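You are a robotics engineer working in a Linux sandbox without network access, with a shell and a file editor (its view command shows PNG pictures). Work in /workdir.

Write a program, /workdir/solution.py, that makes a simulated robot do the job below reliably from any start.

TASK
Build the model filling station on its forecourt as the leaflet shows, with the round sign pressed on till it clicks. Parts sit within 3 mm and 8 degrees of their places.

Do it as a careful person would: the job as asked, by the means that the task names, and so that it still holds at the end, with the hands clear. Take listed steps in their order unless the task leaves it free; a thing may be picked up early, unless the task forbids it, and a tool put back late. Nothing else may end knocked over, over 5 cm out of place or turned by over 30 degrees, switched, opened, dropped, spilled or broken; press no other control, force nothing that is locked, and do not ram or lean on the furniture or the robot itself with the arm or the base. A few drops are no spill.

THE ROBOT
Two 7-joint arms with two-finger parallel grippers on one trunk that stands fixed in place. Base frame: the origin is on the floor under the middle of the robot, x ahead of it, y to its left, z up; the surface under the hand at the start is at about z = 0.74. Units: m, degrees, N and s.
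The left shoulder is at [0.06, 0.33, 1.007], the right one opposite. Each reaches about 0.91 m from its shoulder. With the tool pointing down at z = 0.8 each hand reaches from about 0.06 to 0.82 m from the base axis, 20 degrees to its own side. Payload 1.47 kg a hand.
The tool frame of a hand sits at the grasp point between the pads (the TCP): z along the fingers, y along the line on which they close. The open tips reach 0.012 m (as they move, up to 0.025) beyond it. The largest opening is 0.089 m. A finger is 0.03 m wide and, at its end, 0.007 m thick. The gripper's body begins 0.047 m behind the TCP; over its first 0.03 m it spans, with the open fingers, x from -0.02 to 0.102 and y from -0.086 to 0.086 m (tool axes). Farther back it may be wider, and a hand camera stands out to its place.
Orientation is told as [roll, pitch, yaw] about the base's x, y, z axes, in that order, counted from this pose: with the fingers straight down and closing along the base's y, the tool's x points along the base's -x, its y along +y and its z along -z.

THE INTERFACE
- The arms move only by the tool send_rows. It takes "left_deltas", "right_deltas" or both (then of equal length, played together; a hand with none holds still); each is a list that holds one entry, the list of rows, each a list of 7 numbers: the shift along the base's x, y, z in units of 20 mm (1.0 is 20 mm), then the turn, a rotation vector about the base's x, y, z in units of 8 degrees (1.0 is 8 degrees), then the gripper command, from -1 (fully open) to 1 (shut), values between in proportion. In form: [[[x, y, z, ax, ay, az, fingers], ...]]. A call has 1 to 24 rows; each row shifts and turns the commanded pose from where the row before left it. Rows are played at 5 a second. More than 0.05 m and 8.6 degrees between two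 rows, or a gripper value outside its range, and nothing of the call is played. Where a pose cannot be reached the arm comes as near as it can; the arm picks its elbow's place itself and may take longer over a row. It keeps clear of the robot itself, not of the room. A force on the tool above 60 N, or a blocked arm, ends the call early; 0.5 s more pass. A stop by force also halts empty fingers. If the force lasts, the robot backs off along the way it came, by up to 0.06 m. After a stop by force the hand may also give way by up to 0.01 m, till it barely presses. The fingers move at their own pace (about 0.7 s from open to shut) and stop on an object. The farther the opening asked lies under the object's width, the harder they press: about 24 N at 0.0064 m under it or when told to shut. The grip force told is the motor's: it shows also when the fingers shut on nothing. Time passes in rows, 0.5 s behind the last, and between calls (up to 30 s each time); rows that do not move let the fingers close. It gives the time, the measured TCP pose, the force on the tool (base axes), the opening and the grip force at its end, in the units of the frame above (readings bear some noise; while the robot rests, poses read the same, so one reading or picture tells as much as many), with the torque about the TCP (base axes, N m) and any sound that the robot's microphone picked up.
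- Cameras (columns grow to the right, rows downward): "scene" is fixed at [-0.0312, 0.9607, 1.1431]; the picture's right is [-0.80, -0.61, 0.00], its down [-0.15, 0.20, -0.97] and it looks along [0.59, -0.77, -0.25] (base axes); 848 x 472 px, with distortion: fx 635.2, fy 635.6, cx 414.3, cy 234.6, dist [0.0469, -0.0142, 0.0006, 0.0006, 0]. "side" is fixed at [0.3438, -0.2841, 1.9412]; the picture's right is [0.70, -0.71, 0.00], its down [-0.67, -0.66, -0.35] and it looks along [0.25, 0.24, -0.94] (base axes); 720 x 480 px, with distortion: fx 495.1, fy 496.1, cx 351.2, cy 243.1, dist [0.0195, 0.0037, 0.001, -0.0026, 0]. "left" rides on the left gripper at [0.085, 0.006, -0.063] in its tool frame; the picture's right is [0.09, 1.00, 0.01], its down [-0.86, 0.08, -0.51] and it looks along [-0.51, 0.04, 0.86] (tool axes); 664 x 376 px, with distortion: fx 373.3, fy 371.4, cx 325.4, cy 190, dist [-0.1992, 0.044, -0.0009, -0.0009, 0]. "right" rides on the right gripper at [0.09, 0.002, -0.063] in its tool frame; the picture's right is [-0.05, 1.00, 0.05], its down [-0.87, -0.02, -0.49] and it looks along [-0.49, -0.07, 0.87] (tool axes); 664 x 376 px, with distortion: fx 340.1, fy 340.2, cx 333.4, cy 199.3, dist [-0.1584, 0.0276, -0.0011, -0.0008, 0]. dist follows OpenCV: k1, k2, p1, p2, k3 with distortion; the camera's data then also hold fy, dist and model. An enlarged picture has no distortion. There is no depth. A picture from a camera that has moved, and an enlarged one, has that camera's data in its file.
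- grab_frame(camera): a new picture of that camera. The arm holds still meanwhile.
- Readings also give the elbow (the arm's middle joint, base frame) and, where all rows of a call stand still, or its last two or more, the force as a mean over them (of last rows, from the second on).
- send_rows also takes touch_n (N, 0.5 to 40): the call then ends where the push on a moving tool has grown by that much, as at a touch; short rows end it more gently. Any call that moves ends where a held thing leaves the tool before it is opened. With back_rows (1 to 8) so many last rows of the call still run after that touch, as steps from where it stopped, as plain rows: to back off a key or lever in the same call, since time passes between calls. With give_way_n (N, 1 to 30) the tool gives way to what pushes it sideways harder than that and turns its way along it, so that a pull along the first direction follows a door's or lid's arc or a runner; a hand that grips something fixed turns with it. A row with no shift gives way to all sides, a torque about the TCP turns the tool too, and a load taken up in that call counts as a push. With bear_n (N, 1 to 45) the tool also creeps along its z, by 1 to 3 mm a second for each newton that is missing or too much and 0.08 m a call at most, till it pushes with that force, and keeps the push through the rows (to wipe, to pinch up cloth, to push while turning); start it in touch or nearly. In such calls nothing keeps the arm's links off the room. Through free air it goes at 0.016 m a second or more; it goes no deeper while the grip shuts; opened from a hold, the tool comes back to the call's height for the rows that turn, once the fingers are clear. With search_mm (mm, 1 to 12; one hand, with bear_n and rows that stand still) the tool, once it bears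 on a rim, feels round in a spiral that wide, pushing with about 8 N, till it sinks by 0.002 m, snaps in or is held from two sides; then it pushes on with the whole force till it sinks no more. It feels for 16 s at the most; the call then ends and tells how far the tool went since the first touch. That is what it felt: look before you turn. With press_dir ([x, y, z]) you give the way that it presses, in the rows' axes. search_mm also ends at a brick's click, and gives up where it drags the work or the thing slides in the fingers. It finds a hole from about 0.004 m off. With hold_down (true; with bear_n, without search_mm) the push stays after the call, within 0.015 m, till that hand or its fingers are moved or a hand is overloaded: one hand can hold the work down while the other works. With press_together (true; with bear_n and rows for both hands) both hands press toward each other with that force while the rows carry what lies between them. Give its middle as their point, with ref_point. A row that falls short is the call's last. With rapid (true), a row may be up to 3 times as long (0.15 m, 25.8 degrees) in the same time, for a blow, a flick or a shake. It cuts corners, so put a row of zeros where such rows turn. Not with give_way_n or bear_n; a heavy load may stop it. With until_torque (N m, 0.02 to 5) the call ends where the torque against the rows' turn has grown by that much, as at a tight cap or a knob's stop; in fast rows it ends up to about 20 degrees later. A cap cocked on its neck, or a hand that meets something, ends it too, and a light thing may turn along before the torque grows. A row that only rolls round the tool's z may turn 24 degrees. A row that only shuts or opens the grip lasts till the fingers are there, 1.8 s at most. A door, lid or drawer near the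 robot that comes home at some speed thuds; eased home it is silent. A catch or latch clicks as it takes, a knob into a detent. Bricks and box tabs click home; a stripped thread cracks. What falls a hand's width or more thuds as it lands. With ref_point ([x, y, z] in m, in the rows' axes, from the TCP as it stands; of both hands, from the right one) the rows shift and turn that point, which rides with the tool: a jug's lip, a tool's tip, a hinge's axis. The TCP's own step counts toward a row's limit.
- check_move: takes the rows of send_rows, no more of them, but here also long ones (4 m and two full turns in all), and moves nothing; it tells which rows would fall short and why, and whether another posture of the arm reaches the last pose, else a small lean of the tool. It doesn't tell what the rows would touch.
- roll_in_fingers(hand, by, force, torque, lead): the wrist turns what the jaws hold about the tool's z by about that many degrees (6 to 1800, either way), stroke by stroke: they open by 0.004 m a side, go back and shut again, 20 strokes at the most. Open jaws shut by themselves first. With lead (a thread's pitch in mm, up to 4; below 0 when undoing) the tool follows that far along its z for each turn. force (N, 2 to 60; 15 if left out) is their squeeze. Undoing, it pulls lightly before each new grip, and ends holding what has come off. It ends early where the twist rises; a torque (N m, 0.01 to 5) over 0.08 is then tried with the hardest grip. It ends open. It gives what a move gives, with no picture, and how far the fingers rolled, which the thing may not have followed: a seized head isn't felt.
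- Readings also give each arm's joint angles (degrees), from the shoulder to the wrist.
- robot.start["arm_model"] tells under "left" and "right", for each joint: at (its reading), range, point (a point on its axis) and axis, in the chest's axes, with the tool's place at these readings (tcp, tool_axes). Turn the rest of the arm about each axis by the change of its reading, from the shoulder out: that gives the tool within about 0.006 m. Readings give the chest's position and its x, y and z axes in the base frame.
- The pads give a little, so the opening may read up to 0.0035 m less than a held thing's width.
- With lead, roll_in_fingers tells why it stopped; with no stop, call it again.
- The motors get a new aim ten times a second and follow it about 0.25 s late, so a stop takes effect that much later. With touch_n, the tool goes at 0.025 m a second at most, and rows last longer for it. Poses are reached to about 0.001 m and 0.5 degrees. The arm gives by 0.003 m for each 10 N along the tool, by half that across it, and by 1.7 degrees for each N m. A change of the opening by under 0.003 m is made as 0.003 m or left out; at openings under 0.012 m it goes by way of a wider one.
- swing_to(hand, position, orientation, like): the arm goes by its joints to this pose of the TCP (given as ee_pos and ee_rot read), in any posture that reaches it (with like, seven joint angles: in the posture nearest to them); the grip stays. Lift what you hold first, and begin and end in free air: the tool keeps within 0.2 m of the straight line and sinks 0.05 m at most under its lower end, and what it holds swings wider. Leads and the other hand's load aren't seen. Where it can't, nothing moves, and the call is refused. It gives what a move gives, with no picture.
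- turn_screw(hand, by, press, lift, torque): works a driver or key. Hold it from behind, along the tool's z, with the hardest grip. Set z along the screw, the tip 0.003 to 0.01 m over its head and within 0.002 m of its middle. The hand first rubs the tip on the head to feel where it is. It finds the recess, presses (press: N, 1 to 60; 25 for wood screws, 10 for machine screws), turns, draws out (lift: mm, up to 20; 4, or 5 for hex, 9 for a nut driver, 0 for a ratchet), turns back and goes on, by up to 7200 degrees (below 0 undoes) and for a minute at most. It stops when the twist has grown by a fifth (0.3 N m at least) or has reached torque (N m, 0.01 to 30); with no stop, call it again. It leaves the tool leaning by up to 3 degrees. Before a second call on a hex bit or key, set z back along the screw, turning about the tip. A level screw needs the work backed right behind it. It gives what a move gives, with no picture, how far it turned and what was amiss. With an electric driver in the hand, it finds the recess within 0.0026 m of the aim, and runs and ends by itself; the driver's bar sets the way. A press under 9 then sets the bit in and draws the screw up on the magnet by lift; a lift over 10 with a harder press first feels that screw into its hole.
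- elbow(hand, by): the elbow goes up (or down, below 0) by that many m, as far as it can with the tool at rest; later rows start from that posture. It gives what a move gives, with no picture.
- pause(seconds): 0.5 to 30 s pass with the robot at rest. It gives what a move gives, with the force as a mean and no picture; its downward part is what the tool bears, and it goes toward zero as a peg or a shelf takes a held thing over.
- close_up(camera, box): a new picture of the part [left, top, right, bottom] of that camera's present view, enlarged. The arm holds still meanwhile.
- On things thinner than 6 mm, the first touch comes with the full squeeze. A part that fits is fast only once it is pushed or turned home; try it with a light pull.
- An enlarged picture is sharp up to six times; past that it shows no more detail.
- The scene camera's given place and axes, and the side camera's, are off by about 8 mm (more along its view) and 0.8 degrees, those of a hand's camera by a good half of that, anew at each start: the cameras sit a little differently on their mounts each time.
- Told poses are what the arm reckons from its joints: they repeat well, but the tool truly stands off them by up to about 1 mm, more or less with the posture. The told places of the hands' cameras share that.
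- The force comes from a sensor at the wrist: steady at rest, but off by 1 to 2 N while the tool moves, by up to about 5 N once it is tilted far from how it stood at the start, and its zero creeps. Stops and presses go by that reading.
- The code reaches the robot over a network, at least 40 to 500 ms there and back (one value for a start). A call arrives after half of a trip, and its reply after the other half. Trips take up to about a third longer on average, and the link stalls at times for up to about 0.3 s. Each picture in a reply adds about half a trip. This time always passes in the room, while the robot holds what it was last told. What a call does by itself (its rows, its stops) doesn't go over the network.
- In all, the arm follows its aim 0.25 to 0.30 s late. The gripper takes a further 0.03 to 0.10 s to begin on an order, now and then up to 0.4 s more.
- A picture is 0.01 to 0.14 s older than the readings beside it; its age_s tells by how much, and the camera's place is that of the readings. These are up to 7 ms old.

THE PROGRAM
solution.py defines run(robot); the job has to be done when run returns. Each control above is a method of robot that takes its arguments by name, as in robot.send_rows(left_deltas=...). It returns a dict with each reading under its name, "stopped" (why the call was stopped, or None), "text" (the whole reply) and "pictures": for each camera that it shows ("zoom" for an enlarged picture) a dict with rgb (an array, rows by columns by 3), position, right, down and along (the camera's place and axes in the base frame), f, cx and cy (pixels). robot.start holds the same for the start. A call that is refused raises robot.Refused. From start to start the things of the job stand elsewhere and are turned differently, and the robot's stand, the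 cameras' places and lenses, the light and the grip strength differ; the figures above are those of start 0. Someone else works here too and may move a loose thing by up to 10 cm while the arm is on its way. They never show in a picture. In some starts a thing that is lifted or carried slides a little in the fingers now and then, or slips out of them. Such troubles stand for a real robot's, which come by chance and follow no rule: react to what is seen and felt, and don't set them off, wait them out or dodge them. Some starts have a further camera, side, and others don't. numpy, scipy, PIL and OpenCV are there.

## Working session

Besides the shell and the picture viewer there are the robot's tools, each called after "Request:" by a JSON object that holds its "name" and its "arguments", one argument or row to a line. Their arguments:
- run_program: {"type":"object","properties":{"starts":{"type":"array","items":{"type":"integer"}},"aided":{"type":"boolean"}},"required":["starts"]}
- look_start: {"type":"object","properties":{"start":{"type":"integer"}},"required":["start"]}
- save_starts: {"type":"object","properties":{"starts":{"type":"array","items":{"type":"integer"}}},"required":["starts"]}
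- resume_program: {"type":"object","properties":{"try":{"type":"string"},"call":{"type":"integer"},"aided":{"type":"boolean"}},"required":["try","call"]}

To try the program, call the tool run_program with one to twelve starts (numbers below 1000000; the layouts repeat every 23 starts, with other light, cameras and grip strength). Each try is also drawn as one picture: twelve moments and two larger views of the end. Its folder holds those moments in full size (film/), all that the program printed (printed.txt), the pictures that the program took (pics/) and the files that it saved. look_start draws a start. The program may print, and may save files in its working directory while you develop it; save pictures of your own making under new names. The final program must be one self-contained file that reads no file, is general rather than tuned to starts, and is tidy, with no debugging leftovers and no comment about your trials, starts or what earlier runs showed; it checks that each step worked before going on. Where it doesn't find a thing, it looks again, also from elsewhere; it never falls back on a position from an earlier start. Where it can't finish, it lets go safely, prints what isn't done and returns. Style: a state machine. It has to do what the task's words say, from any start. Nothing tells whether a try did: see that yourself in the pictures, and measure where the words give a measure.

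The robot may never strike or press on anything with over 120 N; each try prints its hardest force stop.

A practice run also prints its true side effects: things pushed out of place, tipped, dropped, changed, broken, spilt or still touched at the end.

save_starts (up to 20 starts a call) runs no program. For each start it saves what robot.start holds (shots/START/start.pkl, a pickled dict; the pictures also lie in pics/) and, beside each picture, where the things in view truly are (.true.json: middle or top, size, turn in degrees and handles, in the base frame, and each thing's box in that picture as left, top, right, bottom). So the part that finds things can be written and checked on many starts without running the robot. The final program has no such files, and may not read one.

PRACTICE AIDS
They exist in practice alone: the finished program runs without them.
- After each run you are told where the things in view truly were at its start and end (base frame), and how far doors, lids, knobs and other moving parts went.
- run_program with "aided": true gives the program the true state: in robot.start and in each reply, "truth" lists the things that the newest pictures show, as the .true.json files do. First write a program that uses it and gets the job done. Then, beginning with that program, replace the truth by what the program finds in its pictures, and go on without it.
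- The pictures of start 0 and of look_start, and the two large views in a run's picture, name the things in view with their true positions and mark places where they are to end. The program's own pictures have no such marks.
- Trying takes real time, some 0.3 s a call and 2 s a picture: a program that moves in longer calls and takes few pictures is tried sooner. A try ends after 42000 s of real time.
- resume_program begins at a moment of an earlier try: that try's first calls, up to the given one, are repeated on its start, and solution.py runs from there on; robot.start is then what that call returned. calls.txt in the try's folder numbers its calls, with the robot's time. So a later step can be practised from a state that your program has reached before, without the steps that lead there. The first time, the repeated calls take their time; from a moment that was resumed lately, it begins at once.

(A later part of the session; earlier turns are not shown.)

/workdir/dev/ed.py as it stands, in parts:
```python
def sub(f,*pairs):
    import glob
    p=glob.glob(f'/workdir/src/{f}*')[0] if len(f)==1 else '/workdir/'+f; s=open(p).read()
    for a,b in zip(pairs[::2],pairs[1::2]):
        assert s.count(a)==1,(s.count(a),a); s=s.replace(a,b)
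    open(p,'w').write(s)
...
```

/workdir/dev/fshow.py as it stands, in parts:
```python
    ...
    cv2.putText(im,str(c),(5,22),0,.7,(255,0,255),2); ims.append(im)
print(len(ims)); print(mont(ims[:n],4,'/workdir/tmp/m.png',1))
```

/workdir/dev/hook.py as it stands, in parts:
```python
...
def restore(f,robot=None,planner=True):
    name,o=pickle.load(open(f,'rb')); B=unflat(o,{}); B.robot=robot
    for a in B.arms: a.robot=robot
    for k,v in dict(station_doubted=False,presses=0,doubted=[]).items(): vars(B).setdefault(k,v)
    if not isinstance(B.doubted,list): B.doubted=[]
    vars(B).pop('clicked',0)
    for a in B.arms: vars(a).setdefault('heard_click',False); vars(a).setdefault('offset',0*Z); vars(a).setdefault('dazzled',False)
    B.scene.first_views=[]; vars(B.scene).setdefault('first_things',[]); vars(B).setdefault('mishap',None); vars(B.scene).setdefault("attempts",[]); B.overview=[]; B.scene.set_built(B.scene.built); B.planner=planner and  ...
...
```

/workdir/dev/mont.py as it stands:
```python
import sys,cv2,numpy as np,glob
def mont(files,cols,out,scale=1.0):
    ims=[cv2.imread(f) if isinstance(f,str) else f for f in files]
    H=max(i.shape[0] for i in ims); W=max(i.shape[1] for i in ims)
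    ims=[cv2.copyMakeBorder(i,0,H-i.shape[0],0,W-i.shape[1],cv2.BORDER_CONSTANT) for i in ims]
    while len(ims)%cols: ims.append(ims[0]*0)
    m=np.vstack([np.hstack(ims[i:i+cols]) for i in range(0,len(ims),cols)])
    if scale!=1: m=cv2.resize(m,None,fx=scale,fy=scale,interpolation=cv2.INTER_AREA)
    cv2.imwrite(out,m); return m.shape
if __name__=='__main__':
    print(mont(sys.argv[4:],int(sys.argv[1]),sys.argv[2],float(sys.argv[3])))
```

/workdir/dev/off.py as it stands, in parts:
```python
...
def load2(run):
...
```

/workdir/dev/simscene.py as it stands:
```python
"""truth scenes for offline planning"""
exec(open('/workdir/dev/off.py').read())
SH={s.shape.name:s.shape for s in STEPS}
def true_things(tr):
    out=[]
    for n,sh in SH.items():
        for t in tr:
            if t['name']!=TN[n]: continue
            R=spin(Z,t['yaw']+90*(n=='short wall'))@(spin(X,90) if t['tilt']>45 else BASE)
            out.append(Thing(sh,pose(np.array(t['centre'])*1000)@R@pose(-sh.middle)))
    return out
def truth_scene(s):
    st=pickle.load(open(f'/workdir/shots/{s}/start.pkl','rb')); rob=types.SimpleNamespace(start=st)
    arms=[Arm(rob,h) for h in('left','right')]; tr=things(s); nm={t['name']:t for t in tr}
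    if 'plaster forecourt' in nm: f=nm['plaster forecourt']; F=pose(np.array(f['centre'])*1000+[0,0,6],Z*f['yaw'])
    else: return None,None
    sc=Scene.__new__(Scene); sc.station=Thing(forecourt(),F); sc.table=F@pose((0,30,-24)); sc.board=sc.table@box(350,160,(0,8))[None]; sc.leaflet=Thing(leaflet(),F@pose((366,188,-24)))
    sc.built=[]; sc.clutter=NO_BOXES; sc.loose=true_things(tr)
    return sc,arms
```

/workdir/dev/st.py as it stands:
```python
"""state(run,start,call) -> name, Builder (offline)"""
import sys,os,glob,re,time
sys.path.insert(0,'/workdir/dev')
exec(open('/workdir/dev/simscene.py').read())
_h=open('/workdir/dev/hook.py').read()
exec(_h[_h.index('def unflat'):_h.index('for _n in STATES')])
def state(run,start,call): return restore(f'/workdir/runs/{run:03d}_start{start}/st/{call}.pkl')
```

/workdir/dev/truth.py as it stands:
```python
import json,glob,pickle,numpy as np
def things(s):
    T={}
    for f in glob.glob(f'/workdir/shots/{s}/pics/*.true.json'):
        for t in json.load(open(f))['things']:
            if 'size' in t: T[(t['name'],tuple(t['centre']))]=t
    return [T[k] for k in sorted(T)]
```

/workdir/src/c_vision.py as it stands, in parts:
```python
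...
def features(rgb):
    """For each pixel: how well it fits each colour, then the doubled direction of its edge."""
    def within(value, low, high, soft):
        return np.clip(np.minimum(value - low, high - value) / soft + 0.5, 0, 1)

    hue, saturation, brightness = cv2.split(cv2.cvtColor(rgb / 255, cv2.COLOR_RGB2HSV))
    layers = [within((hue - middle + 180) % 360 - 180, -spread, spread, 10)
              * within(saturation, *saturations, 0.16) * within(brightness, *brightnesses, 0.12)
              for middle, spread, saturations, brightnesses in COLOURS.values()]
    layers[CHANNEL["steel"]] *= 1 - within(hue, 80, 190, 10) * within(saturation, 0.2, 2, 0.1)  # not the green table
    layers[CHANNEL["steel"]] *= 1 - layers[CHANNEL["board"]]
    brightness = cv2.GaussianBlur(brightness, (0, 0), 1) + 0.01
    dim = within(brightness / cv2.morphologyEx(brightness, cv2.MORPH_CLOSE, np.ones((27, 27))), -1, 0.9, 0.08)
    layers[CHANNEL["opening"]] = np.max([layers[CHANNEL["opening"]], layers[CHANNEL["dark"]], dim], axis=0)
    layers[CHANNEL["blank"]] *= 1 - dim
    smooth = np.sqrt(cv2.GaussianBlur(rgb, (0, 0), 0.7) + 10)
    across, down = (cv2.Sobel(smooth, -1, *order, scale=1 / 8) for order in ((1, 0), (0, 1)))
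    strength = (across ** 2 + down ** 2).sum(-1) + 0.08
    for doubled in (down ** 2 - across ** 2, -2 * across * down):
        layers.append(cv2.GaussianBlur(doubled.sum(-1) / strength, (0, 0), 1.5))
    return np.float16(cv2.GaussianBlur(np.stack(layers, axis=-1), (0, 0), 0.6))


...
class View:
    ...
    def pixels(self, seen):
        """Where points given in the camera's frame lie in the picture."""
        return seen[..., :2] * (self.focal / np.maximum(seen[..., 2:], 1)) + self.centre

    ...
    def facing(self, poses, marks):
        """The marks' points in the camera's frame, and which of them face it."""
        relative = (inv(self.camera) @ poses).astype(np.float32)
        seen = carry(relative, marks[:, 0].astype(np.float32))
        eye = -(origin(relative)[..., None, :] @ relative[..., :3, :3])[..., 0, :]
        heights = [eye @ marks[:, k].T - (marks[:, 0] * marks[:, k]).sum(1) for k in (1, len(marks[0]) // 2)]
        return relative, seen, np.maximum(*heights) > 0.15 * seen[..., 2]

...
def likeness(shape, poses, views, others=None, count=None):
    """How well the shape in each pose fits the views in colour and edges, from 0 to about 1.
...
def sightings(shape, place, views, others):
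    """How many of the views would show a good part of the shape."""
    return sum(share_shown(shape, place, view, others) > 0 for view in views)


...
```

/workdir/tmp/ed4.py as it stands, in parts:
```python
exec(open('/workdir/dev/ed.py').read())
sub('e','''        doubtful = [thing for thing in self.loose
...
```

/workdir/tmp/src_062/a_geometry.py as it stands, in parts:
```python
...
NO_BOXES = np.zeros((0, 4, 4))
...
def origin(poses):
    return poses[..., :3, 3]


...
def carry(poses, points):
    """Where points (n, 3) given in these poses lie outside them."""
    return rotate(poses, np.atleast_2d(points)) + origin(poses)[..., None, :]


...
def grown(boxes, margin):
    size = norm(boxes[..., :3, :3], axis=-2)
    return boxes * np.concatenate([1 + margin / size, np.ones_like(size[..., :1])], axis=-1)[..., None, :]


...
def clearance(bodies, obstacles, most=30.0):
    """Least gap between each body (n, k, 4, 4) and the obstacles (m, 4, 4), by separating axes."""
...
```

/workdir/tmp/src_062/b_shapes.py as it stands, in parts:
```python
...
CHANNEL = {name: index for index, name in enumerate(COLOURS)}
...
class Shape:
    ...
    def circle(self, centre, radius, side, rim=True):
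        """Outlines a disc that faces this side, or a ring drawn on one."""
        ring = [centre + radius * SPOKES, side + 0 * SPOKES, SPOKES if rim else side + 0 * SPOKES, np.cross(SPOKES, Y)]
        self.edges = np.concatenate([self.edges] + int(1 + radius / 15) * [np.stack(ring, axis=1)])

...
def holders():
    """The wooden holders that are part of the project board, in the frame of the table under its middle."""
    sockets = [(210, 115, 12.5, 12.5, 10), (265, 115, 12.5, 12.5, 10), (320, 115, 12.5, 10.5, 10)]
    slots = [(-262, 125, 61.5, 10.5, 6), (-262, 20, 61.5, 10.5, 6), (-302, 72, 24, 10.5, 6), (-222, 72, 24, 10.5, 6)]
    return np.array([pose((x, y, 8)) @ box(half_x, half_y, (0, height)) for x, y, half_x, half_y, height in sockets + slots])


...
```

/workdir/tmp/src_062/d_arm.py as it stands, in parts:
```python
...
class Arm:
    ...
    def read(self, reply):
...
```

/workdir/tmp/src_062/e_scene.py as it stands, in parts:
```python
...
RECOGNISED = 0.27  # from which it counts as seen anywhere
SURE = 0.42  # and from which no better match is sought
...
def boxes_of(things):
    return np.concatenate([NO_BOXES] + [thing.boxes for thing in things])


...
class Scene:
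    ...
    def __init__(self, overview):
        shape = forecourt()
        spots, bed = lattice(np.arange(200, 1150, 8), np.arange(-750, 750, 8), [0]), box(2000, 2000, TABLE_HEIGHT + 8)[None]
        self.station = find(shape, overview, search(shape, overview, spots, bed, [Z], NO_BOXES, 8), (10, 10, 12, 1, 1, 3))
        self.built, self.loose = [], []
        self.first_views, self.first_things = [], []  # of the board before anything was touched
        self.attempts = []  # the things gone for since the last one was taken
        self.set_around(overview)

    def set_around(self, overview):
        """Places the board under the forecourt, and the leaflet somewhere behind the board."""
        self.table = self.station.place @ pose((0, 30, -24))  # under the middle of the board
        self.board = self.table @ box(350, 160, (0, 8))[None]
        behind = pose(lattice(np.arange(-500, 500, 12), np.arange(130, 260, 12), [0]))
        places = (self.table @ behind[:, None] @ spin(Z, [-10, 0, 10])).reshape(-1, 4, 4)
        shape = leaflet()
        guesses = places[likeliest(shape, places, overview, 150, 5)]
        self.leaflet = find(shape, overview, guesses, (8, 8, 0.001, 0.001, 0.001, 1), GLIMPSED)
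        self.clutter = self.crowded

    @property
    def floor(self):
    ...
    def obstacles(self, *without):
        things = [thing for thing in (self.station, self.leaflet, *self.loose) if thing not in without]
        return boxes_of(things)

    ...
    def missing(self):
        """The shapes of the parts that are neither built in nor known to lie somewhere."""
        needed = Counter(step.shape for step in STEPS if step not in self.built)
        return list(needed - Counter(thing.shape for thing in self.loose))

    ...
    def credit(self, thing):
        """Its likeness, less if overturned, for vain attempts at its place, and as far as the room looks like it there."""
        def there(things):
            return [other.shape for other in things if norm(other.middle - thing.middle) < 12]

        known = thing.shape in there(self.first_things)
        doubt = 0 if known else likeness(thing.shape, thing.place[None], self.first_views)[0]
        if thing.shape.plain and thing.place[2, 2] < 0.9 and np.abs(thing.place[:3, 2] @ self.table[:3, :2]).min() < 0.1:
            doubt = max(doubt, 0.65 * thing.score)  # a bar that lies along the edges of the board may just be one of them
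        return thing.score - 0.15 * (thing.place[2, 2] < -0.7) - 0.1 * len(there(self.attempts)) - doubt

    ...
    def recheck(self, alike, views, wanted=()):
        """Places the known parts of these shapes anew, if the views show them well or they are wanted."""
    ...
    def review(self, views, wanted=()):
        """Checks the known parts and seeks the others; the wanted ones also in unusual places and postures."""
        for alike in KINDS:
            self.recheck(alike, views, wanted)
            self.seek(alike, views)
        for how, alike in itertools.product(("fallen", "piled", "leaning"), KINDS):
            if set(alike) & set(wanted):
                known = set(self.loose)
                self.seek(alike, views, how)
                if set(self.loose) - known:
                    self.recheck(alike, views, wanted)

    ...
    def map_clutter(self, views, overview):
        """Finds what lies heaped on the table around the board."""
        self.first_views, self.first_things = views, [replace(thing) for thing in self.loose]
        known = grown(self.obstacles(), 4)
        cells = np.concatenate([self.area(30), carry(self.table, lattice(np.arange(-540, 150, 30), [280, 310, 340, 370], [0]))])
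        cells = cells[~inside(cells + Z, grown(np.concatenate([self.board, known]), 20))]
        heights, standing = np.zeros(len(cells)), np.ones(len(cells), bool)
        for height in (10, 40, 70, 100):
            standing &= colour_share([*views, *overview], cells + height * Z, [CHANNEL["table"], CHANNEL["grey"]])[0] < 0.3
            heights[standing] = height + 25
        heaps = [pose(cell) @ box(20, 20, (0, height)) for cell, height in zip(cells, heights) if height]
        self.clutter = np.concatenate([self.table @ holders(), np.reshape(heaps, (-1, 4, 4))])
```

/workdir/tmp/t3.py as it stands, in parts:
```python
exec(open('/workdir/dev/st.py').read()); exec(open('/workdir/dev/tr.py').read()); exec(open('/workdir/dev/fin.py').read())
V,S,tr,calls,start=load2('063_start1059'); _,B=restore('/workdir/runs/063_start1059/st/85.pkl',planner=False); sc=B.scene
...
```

```bash
cd /workdir && export OMP_NUM_THREADS=1; cat dev/off.py | head -60; cat > tmp/t4.py <<'E'
exec(open('/workdir/dev/st.py').read())
V,S,tr,calls,start=load2('064_start2412'); _,B=restore('/workdir/runs/064_start2412/st/597.pkl',planner=False); sc=B.scene
sh=SH['taxi']; T=sc.loose[0]; print([t for t in S[-1]['truth'] if 'taxi' in t['name']])
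ims=[]
for n in (14,15,16,17,18,19,124,125,126):
    v=V(n) if callable(V) else V[n]
    if not sightings(sh,T.place,[v],NO_BOXES): continue
    u=v.pixels(carry(inv(v.camera),T.middle))[0]; d=norm(origin(v.camera)-T.middle); k=200/(80*v.focal/d)
    M=np.array([[k,0,200-k*u[0]],[0,k,200-k*u[1]]]); im=cv2.warpAffine(v.rgb[...,::-1].copy(),M,(400,400))
    _,seen,f=v.facing(T.place,sh.edges)
    for p in v.pixels(seen)[f]: cv2.circle(im,tuple(np.int32(M@[*p,1])),1,(255,0,255),-1)
    cv2.putText(im,f'{n} {likeness(sh,T.place[None],[v],NO_BOXES)[0]:.2f}',(5,22),0,.7,(255,0,255),2); ims.append(im)
mont(ims,3,'/workdir/tmp/m.png',1)
E
python3 tmp/t4.py
```

```text
"""offline helpers"""
import sys,glob,pickle,time,types; sys.path.insert(0,'/workdir/dev')
exec(''.join(open(f).read() for f in sorted(glob.glob('/workdir/src/*.py'))))
from truth import things
from mont import mont
np.set_printoptions(suppress=True,linewidth=200)
def load(run,gains=None):
    S,tr=pickle.load(open(run+'/shots.pkl','rb'))[:2]
    arms={h:types.SimpleNamespace(correction=np.eye(4),side=h,gains=np.array(gains or [1,1,1.])) for h in('left','right')}; V=[]
    for s in S:
        a=arms[s['side']]; a.tool=s['tool']; a.width=s['width']
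        v=View(s,a,s.get('depth',(s['position'][2]*1000-770)/-s['along'][2])); v.tag=s['tag']; v.rgb=s['rgb']; V.append(v)
    return V,tr,arms
def draw(v,items,others=NO_BOXES,k=1):
    im=cv2.resize(v.rgb[...,::-1],None,fx=k,fy=k).copy()
    for sh,P in items:
        _,seen,shown=v.facing(P,sh.edges); shown&=v.unhidden(sh,P,sh.edges,others)
        for u in v.pixels(seen[shown]):
            if abs(u).max()<1e4: cv2.circle(im,(int(((u[0]+.5)*k-.5)*16),int(((u[1]+.5)*k-.5)*16)),12,(0,255,0),-1,cv2.LINE_AA,4)
    return im
def pp(P): return f"{np.round(origin(P),1)} {np.round(Rotation.from_matrix(P[:3,:3]).as_euler('xyz',degrees=True),1)}"
def grid2(x,y,z,p): return np.stack(np.meshgrid(np.arange(*x,p),np.arange(*y,p),[z]),-1).reshape(-1,3).astype(float)
TN={'short wall':'short shop wall','long wall':'long shop wall','shop front':'shop front','roof':'shop roof','red pump':'red fuel pump','green pump':'green fuel pump','column':'canopy column','canopy':'station canopy','pole':'sign pole','sign':'round sign','taxi':'model taxi'}
def err(sh,P,tr):
    c=carry(P,sh.middle)[0]; T=[t for t in tr if t['name']==TN[sh.name]]
    if not T: return 'notruth'
    t=min(T,key=lambda t:norm(np.array(t['centre'])*1000-c)); yaw=np.degrees(np.arctan2(P[1,0],P[0,0])); per=360/len(sh.twins)
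    if sh.name=='sign': per=180
    d=c-np.array(t['centre'])*1000; a=(yaw+90*(sh.name=='short wall')-t['yaw']+per/2)%per-per/2
    return ('ok ' if norm(d)<3.5 and abs(a)<5 else 'BAD')+f"{np.round(d,1)} {a:.0f} t{t['tilt']}"

GAINS={0:[205,187,171],10:[210,197,179],13:[196,192,175],19:[194,182,170],2:[216,193,177],9:[189,181,178]}
GAINS={k:list(np.mean(v)/np.array(v)) for k,v in GAINS.items()}

def load2(run):
    S,tr,calls,start=pickle.load(open(glob.glob('/workdir/runs/'+run)[0]+'/shots.pkl','rb'))
    for s in S:
        if s['rgb'].ndim<3: s['rgb']=cv2.imdecode(s['rgb'],1)
    class L(dict):
        def __missing__(d,i):
            s=S[i]; a=types.SimpleNamespace(offset=s.get('offset',0*Z),correction=s['correction'],side=s['side'],gains=s['gains'],tool=s['tool'],width=s['width'])
            v=d[i]=View(s,a,s['depth']); v.tag=s['tag']; v.n=i; return v
    return L(),S,tr,calls,start
def trueF(tr):
    f=[t for t in tr if t['name']=='plaster forecourt'][0]; return pose(np.array(f['centre'])*1000+[0,0,6],Z*f['yaw'])
[{'name': 'model taxi', 'centre': [0.447, 0.467, 0.754], 'size': [0.113, 0.042, 0.033], 'yaw': 147.0, 'tilt': 7, 'foot_top_z': [0.731, 0.778]}]
```

View /workdir/tmp/m.png

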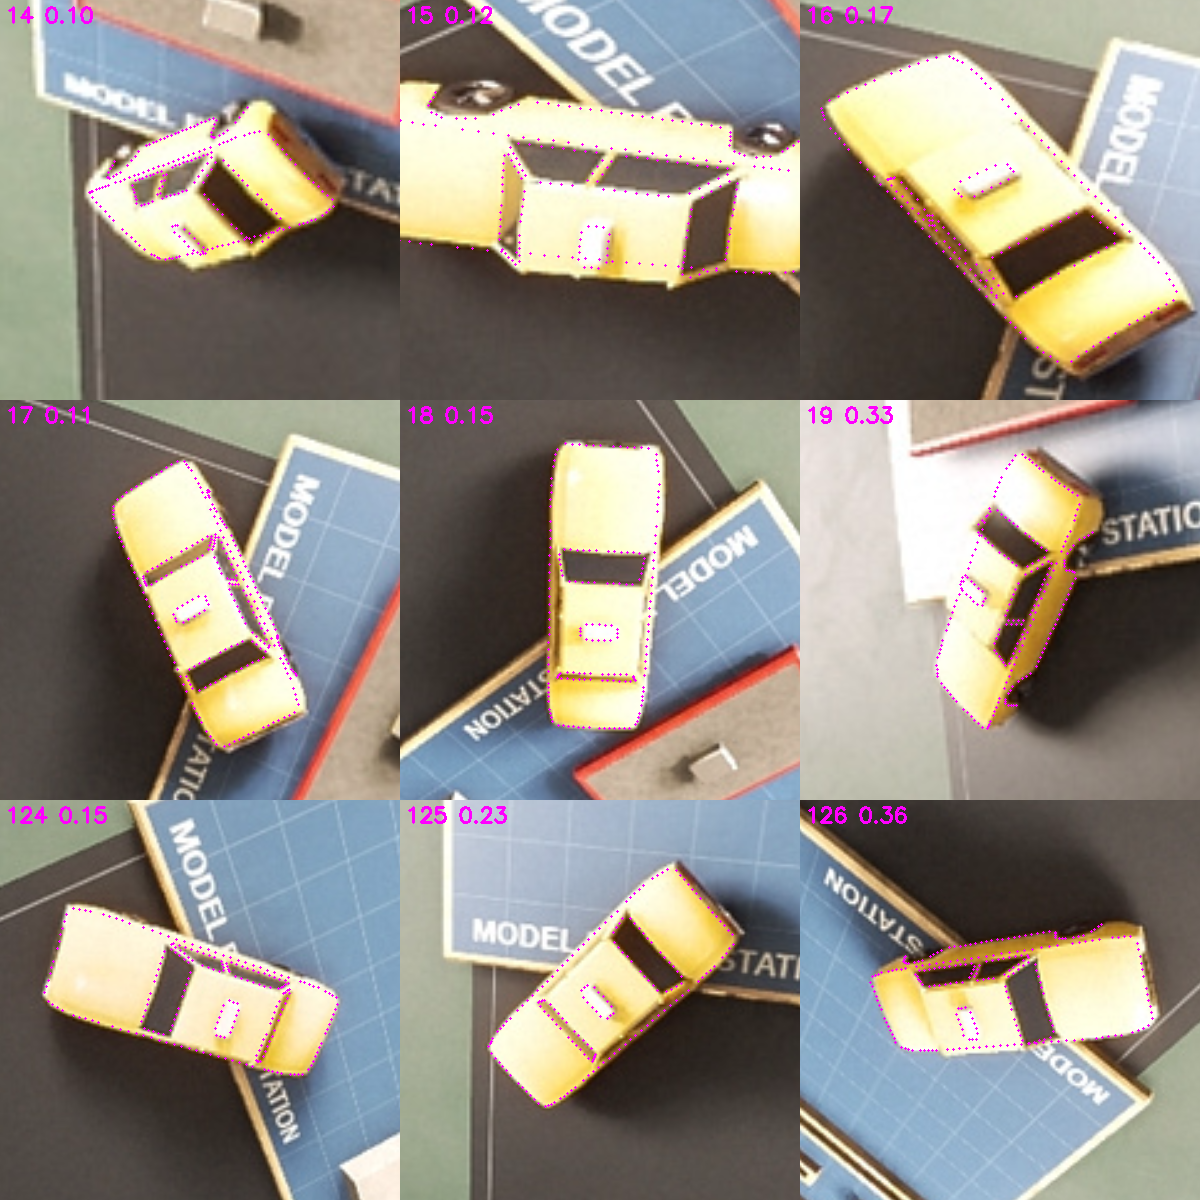

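```bash
cd /workdir && cat src/f_plan.py
```

```text
# ---------------------------------------------------------------------------- planning

OPENING = 10.0  # how much wider than the part the fingers open
HOVER = pose(-60 * Z)  # from a grasp back to where the hand waits and looks
LIFT = pose(22 * Z)  # frees a part from its holder
WAITING = 16.0  # height over the rim of its seat at which a held part is measured
LEANS = {0: 40, 5: 15, 12: 10, 19: 7}  # sideways leans for a longer reach, and how deep the pads may then grip


def leaning(lean, widths):
    """Leans the tool sideways about its fingertips."""
    tips = np.multiply.outer(fingertip(widths) - 4, Z)
    return pose(tips, lean * X) @ pose(-tips)


def cheapest(costs, count):
    """The indices of up to so many of the lowest finite costs."""
    return np.argwhere(costs < np.inf)[np.argsort(costs[costs < np.inf])[:count]]


def opened(width):
    return min(width + OPENING, WIDE_OPEN)


class Grasps:
    """The ways to hold a shape: the tool's poses in its frame, their widths, depths and merits."""

    def __init__(self, shape, shell):
        turns = (spin(Y, np.arange(0, 360, 10))[:, None] @ spin(Z, [0, 180])).reshape(-1, 1, 4, 4)
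        self.shape, self.shell, found = shape, shell, []
        for hold, width in shape.holds:
            tip = fingertip(width)
            shifts = pose(lattice([-11, 0, 11], [0], np.array([0, 3, 6, 9, 16, 27]) - tip))
            tools = (hold @ turns @ shifts).reshape(-1, 4, 4)
            hand = np.concatenate([finger_boxes(width + 3), grown(shell, 3)])
            tools = tools[clearance(tools[:, None] @ hand, shape.solids, 1.0) > 0.3]
            pad = lattice(np.arange(-14, 15, 2), [width / 2 - 1.5], tip - np.arange(1, 40, 2))
            touching = inside(carry(tools, pad).reshape(-1, 3), shape.solids).reshape(len(tools), -1)
            depths = (touching * (tip - pad[:, 2])).max(1)
            merits = 2.5 * np.sqrt(touching.mean(1)) + 0.005 * hold[2, 3] - 0.01 * abs(hold[0, 3])
            found.append([column[touching.mean(1) > 0.03] for column in (tools, width + 0 * depths, depths, merits)])
        self.tools, self.widths, self.depths, self.merits = (np.concatenate(column) for column in zip(*found))

    def usable(self, up):
        """Which of them keep the hand off the ground, while the shape rests on it with this side up."""
        tools = self.shape.resting(up) @ self.tools
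        return corners(tools[:, None] @ self.hands(...))[..., 2].min(1) > 1.5

    def hands(self, chosen):
        """Boxes that the hand takes up as it opens from these grasps, in the tool frame."""
        widths, which = np.unique(self.widths[chosen], return_inverse=True)
        return np.array([np.concatenate([finger_boxes(width)[::5], finger_boxes(opened(width)), self.shell])
                         for width in widths])[which]


@dataclass
class Plan:
    """Which arm takes which thing how, and where it puts it."""
    arm: Arm
    thing: Thing
    step: Step
    grasp: np.ndarray  # the tool's pose in the thing's frame
    width: float
    lean: float

    @property
    def take(self):
        return self.thing.place @ self.grasp @ leaning(self.lean, self.width)

    @property
    def held(self):
        """The likeliest grasp once the leaning fingers have shut."""
        return self.grasp @ leaning(self.lean / 2, self.width)


class Planner:
    """Finds a grasp that works where a part lies and where it belongs, or a place to regrip it."""

    def __init__(self, arms, scene):
        self.arms, self.scene = arms, scene
        shell = np.concatenate([arms[0].shell, arms[1].shell[-2:-1]])
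        self.grasps = {shape: Grasps(shape, shell) for shape in dict.fromkeys(step.shape for step in STEPS)}

    def obstacles(self, thing):
        return np.concatenate([self.scene.obstacles(thing), self.scene.clutter])

    def rate(self, thing, places, chosen, lean=0):
        """How good the chosen grasps are with the thing at these places, by arm, place and grasp."""
        grasps, obstacles = self.grasps[thing.shape], self.obstacles(thing)
        tools = places[:, None] @ grasps.tools[chosen] @ leaning(lean, grasps.widths[chosen])
        tilts = angle_between(tools[..., :3, 2], -Z)
        scores = np.full((2, *tilts.shape), -np.inf)
        where = np.argwhere((tilts < 95) & (grasps.depths[chosen] <= LEANS[abs(lean)]))
        for batch in np.array_split(where, len(where) // 600 + 1) if len(where) else ():
            hands = tools[batch[:, 0], batch[:, 1], None] @ grasps.hands(chosen[batch[:, 1]])
            aloft = clearance(hands, self.scene.floor, 2.0) > 1.5
            gaps = clearance(hands[aloft], obstacles, 10.0)
            place, grasp = batch[aloft][gaps > 2].T
            for index, arm in enumerate(self.arms) if len(place) else ():
                joints, reached = arm.solve(tools[place, grasp])
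                links = arm.body(tools[place, grasp], joints, NO_BOXES)
                reached &= clearance(links, np.concatenate([self.scene.floor, self.scene.leaflet.boxes]), 9.0) > 8
                ease = np.minimum(joints - arm.limits[:, 0], arm.limits[:, 1] - joints).min(1).clip(max=30) / 30
                camera_tilt = angle_between((tools[place, grasp] @ arm.mount)[:, :3, 2], -Z)
                score = 0.2 * gaps[gaps > 2] + ease - tilts[place, grasp] / 90 - camera_tilt / 120
                scores[index, place, grasp] = np.where(reached, score, -np.inf)
        return scores

    def takes(self, plan):
        """Whether the open hand can get to the part and lift it."""
        arm, thing, take = plan.arm, plan.thing, plan.take
        obstacles, hand = np.concatenate([self.obstacles(thing), self.scene.floor]), arm.hand(opened(plan.width))
        everything = np.concatenate([obstacles, thing.boxes])
        return (arm.passes(np.array([take, *line(take, take @ HOVER, 12)]), hand, everything)
                and arm.passes(line(take, LIFT @ take, 12), hand, obstacles)
                and clearance((LIFT @ thing.boxes)[None], obstacles)[0] > -2
                and arm.route(take @ HOVER, hand, everything, start=arm.home) is not None)

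    def puts(self, plan, start):
        """Whether the hand can bring the part from this pose of the tool to its place, and leave it there."""
        arm, step, grasp, goal = plan.arm, plan.step, plan.grasp, self.scene.goal(plan.step)
        obstacles, shut = np.concatenate([self.obstacles(plan.thing), self.scene.floor]), arm.hand(plan.width)
        tools = goal @ np.array([step.entering(10, step.depth + WAITING), step.entering(0, step.depth), BASE]) @ grasp
        loaded = np.concatenate([shut, inv(grasp) @ step.shape.solids])
        tools[1:] = pose(5 * Z * (step not in STEPS)) @ tools[1:]  # on the board, the fingers may touch down first
        return (arm.passes(tools, shut, obstacles)
                and arm.passes(line(tools[-1] @ HOVER, tools[-1], 12), arm.hand(opened(plan.width)), obstacles)
                and arm.route(tools[0], loaded, obstacles, start=start) is not None)

    def best(self, thing, scores, steps, chosen, lean):
        """The best plan that works; scores go by arm, twin, step and chosen grasp."""
        grasps, place = self.grasps[thing.shape], thing.place
        scores = scores + RANDOM.normal(0, 0.05, scores.shape)
        for _ in range(40):
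            if scores.max() == -np.inf:
                break
            arm, twin, step, grasp = np.unravel_index(scores.argmax(), scores.shape)
            thing.place = place @ thing.shape.twins[twin]
            tool = grasps.tools[chosen[grasp]]
            plan = Plan(self.arms[arm], thing, steps[step], tool, grasps.widths[chosen[grasp]], lean)
            outcomes = [plan] + [replace(plan, grasp=plan.held)] * bool(lean)
            if self.takes(plan) and all(self.puts(outcome, LIFT @ plan.take) for outcome in outcomes):
                return plan
            scores[arm, twin, step] -= 0.6 * (apart(grasps.tools[chosen], tool)[1] < 15)
            scores[arm, twin, step, grasp] = -np.inf
        thing.place = place
        return None

    def resting_places(self, thing, up, arms):
        """Steps that put the thing down with this side up on empty spots of the board, near all of these arms."""
        scene = self.scene
        spots = grounded(scene.area(20), scene.floor)
        spots = spots[inside(spots - Z, grown(scene.board, [-25, -25, 0])) & ~inside(spots + Z, scene.station.boxes)]
        turns = pose(turn=turn_of(scene.table)) @ spin(Z, np.arange(0, 360, 30))
        places = (pose(spots)[:, None] @ turns @ thing.shape.resting(up)).reshape(-1, 4, 4)
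        room = clearance(places[:, None] @ thing.shape.solids, self.obstacles(thing), 35.0)
        feet = carry(places, thing.shape.corners) * [1, 1, 0] + (origin(scene.table)[2] + 4) * Z
        room[~inside(feet.reshape(-1, 3), grown(scene.board, 5)).reshape(len(places), -1).all(1)] = 0
        distance = np.max([norm(origin(places) - arm.shoulder, axis=1) for arm in arms], axis=0)
        merit = np.where(room > 12, room - 0.2 * distance.clip(650) + RANDOM.normal(0, 8, len(room)), -np.inf)
        merit = merit.reshape(len(spots), -1)
        order = np.argsort(-merit, axis=0)[:6] * merit.shape[1] + np.arange(merit.shape[1])
        return [Step(thing.shape, inv(scene.station.place) @ places[index], 0)
                for index in order.flat if merit.flat[index] > -np.inf]

    def direct(self, thing, step, taking, putting, lean):
        return self.best(thing, (taking + putting)[:, :, None], [step], np.arange(taking.shape[-1]), lean)

    def staged(self, thing, step, taking, putting, lean):
        """A plan that sets the thing down where it can be taken in a way that suits the step, or comes nearer to that."""
        def pick(scores):
            order = np.argsort(-scores + RANDOM.normal(0, 0.6, len(scores)))
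            return order[usable[order] & (scores[order] > -np.inf)][:120]

        grasps, options = self.grasps[step.shape], []
        arms = [self.arms[scores.max((1, 2)).argmax()] for scores in (taking, putting)]
        worth = np.maximum(putting, -2 - angle_between(grasps.tools[:, :3, 2], -Z) / 15)
        for up in step.shape.ups:
            usable = grasps.usable(up)
            first, second = pick(taking.max((0, 1)) + grasps.merits), pick(worth.max((0, 1)))
            rests = self.resting_places(thing, up, arms[:1]) + self.resting_places(thing, up, arms) if len(first) else []
            if rests:
                places = np.array([self.scene.goal(rest) for rest in rests])
                onward = (self.rate(thing, places, second) + worth[:, :, second]).max((0, 2)).clip(min=-15)
                onward -= apart(places, self.scene.goal(step))[1] / 120
                down = self.rate(thing, places, first) + grasps.merits[first] + onward[:, None]
                options.append((taking[:, :, None, first] + down[:, None], rests, first))
        plans = (self.best(thing, *option, lean) for option in sorted(options, key=lambda option: -option[0].max()))
        return next(filter(None, plans), None)

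    def plan(self, step, things):
        """A plan that builds in one of the things for this step, or else lays it ready for its turn, or None."""
        shape, ways = things[0].shape, list(itertools.product([self.staged], LEANS))
        if shape is step.shape:
            ways = [(self.direct, 0), (self.direct, 5), *ways]
        else:
            step = next(step for step in STEPS[::-1] if step.shape is shape)
        merits = self.grasps[shape].merits
        every = np.arange(len(merits))
        putting = {thing: self.rate(thing, self.scene.goal(step)[None], every) + merits for thing in things}
        things = [thing for thing in things if putting[thing].max() > -np.inf] or things
        for way, size in ways:
            options = [(self.rate(thing, thing.place @ shape.twins, every, lean), thing, lean)
                       for thing in things for lean in {size, -size}]
            for taking, thing, lean in sorted(options, key=lambda option: -(option[0] + merits).max()):
                plan = taking.max() > -np.inf and way(thing, step, taking, putting[thing], lean)
                if plan:
                    return plan
        return None

    def aside(self, plan):
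        """The plan, changed so that it sets the held part down on the board."""
        def tilt(option):
            return angle_between((self.scene.goal(option.step) @ option.grasp)[:3, 2], -Z).round(-1)

        shape = plan.thing.shape
        options = [replace(plan, step=rest, grasp=twin @ plan.grasp) for up in shape.ups
                   for rest in self.resting_places(plan.thing, up, [plan.arm]) for twin in shape.twins]
        for option in sorted(options, key=tilt):
            if tilt(option) < 90 and self.puts(option, plan.arm.tool):
                return option
        raise Trouble(f"there is no place to set the {shape.name} down")

    def dragging(self, thing):
        """An arm, a pose of its shut fingertips on top of the thing, and a shift that draws it into the open."""
        obstacles = self.obstacles(thing)
        barriers = obstacles[carry(obstacles, CUBE)[..., 2].max(1) > corners(thing.boxes)[:, 2].min() + 2.5]
        shifts = np.multiply.outer(np.arange(0, 71, 10), rotate(spin(Z, np.arange(0, 360, 15)), X))
        moved = pose(shifts).reshape(-1, 1, 4, 4) @ thing.boxes
        low, high = (clearance(pose(lift * Z) @ moved, barriers, 45.0).reshape(len(shifts), -1) for lift in (0, 50))
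        far = np.min([norm(thing.middle + shifts - arm.shoulder, axis=-1) for arm in self.arms], axis=0).clip(700)
        merit = low.clip(max=25) + high - 0.15 * norm(shifts, axis=-1) - 0.3 * far + RANDOM.normal(0, 2, low.shape)
        if not self.grasps[thing.shape].usable(thing.place[2, :3]).any():
            merit -= 100 * unit(shifts) @ thing.place[:3, 2]  # tips it onto its foot
        merit[np.minimum.accumulate(low) < np.clip(low[0, 0], -3, 0) - 2] = -np.inf
        marks, upward = carry(thing.place, thing.shape.spots[:, 0]), rotate(thing.place, thing.shape.spots[:, 1])[:, 2] > 0.7
        marks = np.array(sorted(marks[upward], key=lambda mark: norm(mark - thing.middle) + RANDOM.normal(0, 3))[:25])
        tips = [0 * Z, *np.multiply.outer([12, 25, 40, 55, 70], shifts[1, ::2] / 10).reshape(-1, 3)]
        turns = (pose(turn=tips)[:, None] @ spin(Z, np.arange(0, 360, 30)) @ DOWN).reshape(-1, 4, 4)
        lowest = fingertip(0) * Z - np.sign(turns[:, 2, :3].round(2)) * [14, 6, 0]
        tools = pose(marks)[:, None] @ turns @ pose(-lowest)
        obstacles = np.concatenate([obstacles, self.scene.floor])
        gaps = clearance(tools.reshape(-1, 1, 4, 4) @ self.arms[0].hand(0), obstacles, 10.0).reshape(len(marks), -1)
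        cost = norm(marks - thing.middle, axis=1)[:, None] + angle_between(turns[:, :3, 2], -Z) / 2 - 2 * gaps
        cost = np.where([(gaps > 2) & arm.solve(LIFT @ tools[0])[1] for arm in self.arms], cost, np.inf)
        for length, way in cheapest(-merit[2:], 8):
            for index, mark, turn in cheapest(cost, 100):
                arm, tool, shift = self.arms[index], tools[mark, turn], shifts[2 + length, way]
                course = np.concatenate([line(LIFT @ tool, tool, 12), line(tool, pose(shift) @ tool, 12)])
                if arm.passes(course, arm.hand(0), obstacles) and arm.route(LIFT @ tool, arm.hand(0), obstacles, arm.home):
                    return arm, tool, shift
        raise Trouble(f"there is no way to get at the {thing.shape.name}")

    def pressing(self, point):
        """An arm, and a pose as upright as may be with its shut fingertips just over this point."""
        obstacles = np.concatenate([self.obstacles(None), self.scene.floor])
        for tilt, arm in itertools.product(range(0, 41, 5), self.arms):
            outward = unit((point - arm.shoulder) * [1, 1, 0])
            for roll in (0, 90, -90, 45, -45, 135, -135):
                bearing = np.degrees(np.arctan2(outward[1], outward[0])) + roll
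                tool = pose(point + 10 * Z, tilt * np.cross(outward, Z)) @ spin(Z, bearing) @ spin(X, 180)
                tool = tool @ pose(-fingertip(0) * Z)
                joints, reached = arm.solve(pose(np.outer([-30, 0, 25], Z)) @ tool)
                if reached.all() and joints[:, 3].min() > 45 and arm.route(tool, arm.hand(0), obstacles, arm.home):
                    return arm, tool
        raise Trouble("no hand gets over the sign")


def viewpoint_route(arm, points, distances, obstacles, keep_out, blockers, earlier, spread, twist):
    """A route to a camera pose that shows the points from another side than the earlier ones, or None."""
    middle = points.mean(0)
    tips = [(0, 0), *itertools.product((16, 30, 44, 58), range(0, 360, 30))]
    sides = np.array([spin(Z, bearing) @ spin(Y, tip) for tip, bearing in tips])
    eyes = (pose(middle) @ sides[:, None] @ pose(np.outer(distances, Z))).reshape(-1, 4, 4)
    covered = np.repeat([hidden(eye, points, blockers).mean() for eye in origin(eyes)], 8)
    dip = np.clip(22 - np.degrees(norm(points - middle, axis=1).max() / min(distances)), 0, 8)  # shows them over the fingers
    cameras = (eyes[:, None] @ spin(Z, np.arange(0, 360, 45)) @ DOWN @ spin(X, -dip)).reshape(-1, 4, 4)
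    cost = (70 * covered + 0.08 * norm(origin(cameras) - middle, axis=1) + RANDOM.normal(0, 2, len(cameras))
            + 0.3 * np.abs(angle_between(cameras[:, :3, 2], -Z) - 28))
    if earlier:
        cost -= angle_between(cameras[:, None, :3, 2], np.array(earlier)[:, :3, 2]).min(1).clip(max=spread)
        turns = np.stack(np.broadcast_arrays(cameras, *earlier), axis=1)[..., :3, :3]
        variety = np.linalg.svd((turns - turns.mean(1, keepdims=True)).reshape(len(turns), -1, 3), compute_uv=False)
        cost -= twist * (variety @ [0.1, 0.1, 1])  # the camera's mount shows only in turns about all its axes
    tools = cameras @ inv(arm.mount)
    upright = (angle_between(tools[:, :3, 2], -Z) < 70) & (clearance(tools[:, None] @ arm.riding, keep_out, 21.0) > 20)
    tools, cost = tools[upright], cost[upright]
    joints, reached = arm.solve(tools)
    order = np.argsort(cost + 0.1 * np.abs(joints - arm.joints).max(1) + 0.5 * (45 - joints[:, 3]).clip(0))
    order = order[reached[order]][:400]
    order = order[clearance(arm.body(tools[order], joints[order], arm.riding), obstacles) > 25]
    routes = (arm.route(tool, arm.riding, obstacles) for tool in tools[order[:8]])
    return next((route for route in routes if route is not None), None)
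```

```bash
cd /workdir && export OMP_NUM_THREADS=1; cat > tmp/t5.py <<'E'
exec(open('/workdir/dev/st.py').read())
V,S,tr,calls,start=load2('064_start2412'); _,B=restore('/workdir/runs/064_start2412/st/597.pkl',planner=False); sc=B.scene
sh=SH['taxi']; T=sc.loose[0]
print(len(sc.clutter),[ (origin(c).round().tolist(),c[2,2].round()) for c in sc.clutter if norm((origin(c)-T.middle)[:2])<120])
for n in (14,15,16,17,18,19,124,125,126):
    v=V[n]; _,seen,f=v.facing(T.place,sh.spots); f&=sh.channels==CHANNEL['yellow']
    p=np.int32(v.pixels(seen[f])).clip(0,v.size-1); c=v.rgb[p[:,1],p[:,0]].astype(float)
    o=np.argsort(c[:,2]); print(n,np.round(v.arm.gains,2),[c[o[int(q*(len(o)-1))]].astype(int).tolist() for q in (.1,.3,.5,.7,.9)])
E
python3 tmp/t5.py; cat dev/conf.py
```

```text
156 [([409.0, 485.0, 751.0], np.float64(18.0))]
14 [0.95 1.   1.06] [[254, 249, 158], [255, 255, 194], [253, 252, 218], [254, 255, 226], [252, 254, 235]]
15 [0.95 1.   1.06] [[255, 232, 156], [255, 242, 190], [255, 252, 211], [255, 255, 221], [255, 254, 226]]
16 [0.95 1.   1.06] [[255, 250, 170], [255, 255, 187], [252, 253, 209], [255, 254, 220], [255, 254, 234]]
17 [0.95 1.   1.06] [[250, 234, 151], [255, 249, 186], [255, 251, 202], [255, 254, 216], [255, 255, 226]]
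18 [0.95 1.   1.06] [[255, 244, 165], [253, 252, 196], [255, 252, 208], [254, 255, 214], [255, 255, 227]]
19 [0.95 1.   1.06] [[182, 127, 36], [255, 245, 185], [253, 252, 218], [255, 255, 228], [255, 255, 247]]
124 [0.95 0.99 1.07] [[255, 232, 172], [250, 235, 186], [253, 237, 201], [250, 238, 204], [254, 242, 214]]
125 [0.95 0.99 1.07] [[255, 232, 150], [255, 235, 177], [250, 239, 187], [255, 249, 202], [255, 248, 218]]
126 [0.95 0.99 1.07] [[152, 109, 58], [254, 237, 180], [255, 248, 201], [254, 250, 215], [254, 250, 225]]
"""conf.py run:start... : for each shape, the best standing phantom (nothing excluded but larger true parts) against the true score"""
import sys; A=sys.argv[1:]
exec(open('/workdir/dev/st.py').read())
for a in A:
    r,s=map(int,a.split(':')); V,S,tr,calls,start=load2(f'{r:03d}_start{s}')
    L=open(f'/workdir/runs/{r:03d}_start{s}/log.txt').read(); c=int(re.search(r'== choose call (\d+)',L)[1])
    _,B=restore(f'/workdir/runs/{r:03d}_start{s}/st/{c}.pkl',planner=False); sc=B.scene; old=sc.loose; sc.loose=[]; sc.first_things=[]
    vs=[V[i] for i,x in enumerate(S) if x['tag']=='survey' and x['call']<=c]
    for v in vs: arm=B.arms[v.arm.side=='right']; v.arm.correction=arm.correction; v.arm.offset=arm.offset
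    R=[]; _s=Scene.settle_on
    def so(s,a,r): R.extend(r); _s(s,a,r)
    Scene.settle_on=so
    t=time.time(); sc.review(vs); R1=list(R); sc.reconsider(vs); [sc.recheck(k,vs) for k in KINDS]; t=time.time()-t; out=[]; Scene.settle_on=_s
    for k in KINDS:
        mine=[th for th in sc.loose if th.shape in k]
        phs=[x for x in R1 if x.shape in k and min([norm(x.middle-m.middle) for m in mine],default=99)>25 and not any(map(x.overlaps,mine))]; ph=max([x.score for x in phs],default=0)
        if ph>.3: x=max(phs,key=lambda x:x.score); out.append(f"(on {min(sc.loose,key=lambda t:norm(t.middle-x.middle)).shape.name} {[t.shape.name for t in sc.loose if t.overlaps(x)]})")
        out.append(f"{k[0].name[:3]} {min([m.score for m in mine],default=0)*100:.0f}/{ph*100:.0f}")
    for th in sc.loose:
        d=min((norm(th.middle-o.middle)+apart(th.place@th.shape.twins,o.place)[1].min()/3 for o in old if o.shape is th.shape),default=99)
        if d>3: out.append(f'DIFF {th.shape.name} {d:.0f} {th.score:.2f} {th.middle.round()}')
    print(a,f'{t:.0f}s',' '.join(out),[s.name for s in sc.missing()] or '',flush=True)
```

```bash
cd /workdir && export OMP_NUM_THREADS=1; cp -r src tmp/src_064; cat > tmp/e.py <<'E'
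exec(open('/workdir/dev/ed.py').read())
sub('c','''    layers[CHANNEL["steel"]] *= 1 - layers[CHANNEL["board"]]
''','''    layers[CHANNEL["steel"]] *= 1 - layers[CHANNEL["board"]]
    layers[CHANNEL["yellow"]] = np.maximum(layers[CHANNEL["yellow"]], within(brightness, 0.9, 2, 0.06)
                                           * within(hue, 30, 125, 10) * within(saturation, 0.06, 2, 0.04))  # bleached by light
''')
sub('e','''        self.attempts = []  # the things gone for since the last one was taken
''','''        self.overlooked = []  # the shapes that were not clearly found in those views
        self.attempts = []  # the things gone for since the last one was taken
''','''        self.clutter = self.crowded

''','''        self.heaps = self.crowded

    @property
    def clutter(self):
        return np.concatenate([self.table @ holders(), self.heaps])

''','''        known = thing.shape in there(self.first_things)
''','''        known = thing.shape in there(self.first_things) + self.overlooked
''','''                    self.recheck(alike, views, wanted)

''','''                    self.recheck(alike, views, wanted)
        latecomers = boxes_of(thing for thing in self.loose if thing.shape in self.overlooked)
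        self.heaps = self.heaps[clearance(self.heaps[:, None], latecomers, 5.0) > 4]  # they were taken for heaps

''','''        known = grown(self.obstacles(), 4)
''','''        self.overlooked = self.missing() + [thing.shape for thing in self.loose if thing.score < (RECOGNISED + SURE) / 2]
        known = grown(self.obstacles(), 4)
''','''        self.clutter = np.concatenate([self.table @ holders(), np.reshape(heaps, (-1, 4, 4))])''','''        self.heaps = np.reshape(heaps, (-1, 4, 4))''')
E
python3 tmp/e.py; grep -n "clutter" src/*.py dev/*.py | cut -c1-160; grep -n "def clearance" -A28 src/a_geometry.py; sed -n 108,122p dev/hook.py; nproc
```

```text
src/e_scene.py:128:    def clutter(self):
src/e_scene.py:327:    def map_clutter(self, views, overview):
src/f_plan.py:87:        return np.concatenate([self.scene.obstacles(thing), self.scene.clutter])
src/g_job.py:58:        return np.concatenate([self.scene.obstacles(), self.scene.clutter, self.scene.floor, self.other(arm).boxes])
src/g_job.py:177:            scene.map_clutter(views, self.overview + self.close_views)
dev/mc.py:5:HEAPS=inv(B0.scene.station.place)@B0.scene.clutter[norm(B0.scene.clutter[:,:3,0],axis=1).round()==20]
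dev/mc.py:14:    sc.built=[]; sc.clutter=np.concatenate([sc.table@holders(),F@HEAPS])
dev/pl.py:5:    f=f'/workdir/tmp/clutter_{run}.pkl'; import os
dev/pl.py:7:    if not os.path.exists(f): sc.map_clutter(vs,[V[i] for i,s in enumerate(S) if s['tag'] in('orient','calibrate')]); pickle.dump(sc.clutter,open(f,
dev/pl.py:8:    sc.clutter=pickle.load(open(f,'rb'))
dev/pl.py:23:    print(run[4:],len(sc.clutter),f'{time.time()-t0:.0f}s',' '.join(out),flush=True)
dev/simscene.py:18:    sc.built=[]; sc.clutter=NO_BOXES; sc.loose=true_things(tr)
133:def clearance(bodies, obstacles, most=30.0):
134-    """Least gap between each body (n, k, 4, 4) and the obstacles (m, 4, 4), by separating axes."""
135-    result = np.full(len(bodies), most)
136-    if not len(bodies) or not len(obstacles):
137-        return result
138-    if bodies[..., 0, 0].size * (len(obstacles) + 20) > 300000:
139-        return np.concatenate([clearance(half, obstacles, most) for half in np.array_split(bodies, 2)])
140-    size = norm(obstacles[:, :3, :3], axis=1)
141-    into = inv(obstacles / np.c_[size, np.ones(len(size))][:, None])
142-    centres = np.einsum("mij,nkj->nkmi", into[:, :3], bodies[..., 3], optimize=True)
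143-    radius = norm(bodies[..., :3, :3], axis=(-2, -1))
144-    n, k, m = np.nonzero((np.abs(centres) - size).max(-1) - radius[..., None] < most)
145-    sides = np.swapaxes(into[m, :3, :3] @ bodies[n, k, :3, :3], 1, 2)
146-    crossed = np.cross(sides[:, :, None], np.eye(3)).reshape(-1, 9, 3)
147-    axes = unit(np.concatenate([np.broadcast_to(np.eye(3), sides.shape), sides, crossed], axis=1))
148-    gaps = (np.abs(axes @ centres[n, k, m, :, None])[..., 0]
149-            - np.abs(axes @ np.swapaxes(sides, 1, 2)).sum(-1) - (np.abs(axes) @ size[m, :, None])[..., 0])
150-    np.minimum.at(result, n, np.where(norm(axes, axis=-1) > 0.5, gaps, -np.inf).max(-1))
151-    return result
152-
153-
154-def occurrences(labels):
155-    """For each of the labels, how often it has come before."""
156-    order = np.argsort(labels, kind="stable")
157-    return (np.arange(len(labels)) - np.searchsorted(labels[order], labels[order]))[np.argsort(order)]
158-
159-
160-def grounded(points, bed):
161-    """The points, let down onto the topmost of these boxes."""
    for a in B.arms: vars(a).setdefault('heard_click',False); vars(a).setdefault('offset',0*Z); vars(a).setdefault('dazzled',False)
    B.scene.first_views=[]; vars(B.scene).setdefault('first_things',[]); vars(B).setdefault('mishap',None); vars(B.scene).setdefault("attempts",[]); B.overview=[]; B.scene.set_built(B.scene.built); B.planner=planner and Planner(B.arms,B.scene); return name,B
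for _n in STATES: wrap(_n)
def run(robot):
    spy=Spy(robot); B=None
    try:
        if RESUME:
            name,B=restore(RESUME,spy); NOW[1]=int(os.path.basename(RESUME)[:-4]); B.unfold=getattr(B,name)
        else: B=Builder(spy)
        B.run()
    except Exception: print(traceback.format_exc()[-900:]); log(traceback.format_exc())
    finally:
        pickle.dump((SHOTS,list(TRUTH.values()),CALLS,{k:v for k,v in robot.start.items() if k!='pictures'}|{'pictures':{h:robot.start['pictures'][h] for h in('left','right') if h in robot.start.get('pictures',{})}}),open('shots.pkl','wb'))
        if B and B.scene:
            F=B.scene.station.place; print('goals',*[f"{st.shape.name[:7]} {','.join('%.0f'%x for x in Thing(st.shape,F@st.goal).middle)};" for st in [STEPS[i] for i in (3,2,0,1,4,5,6,7,8,9,10,12,11)]],'F',r1(origin(F)))
1
```

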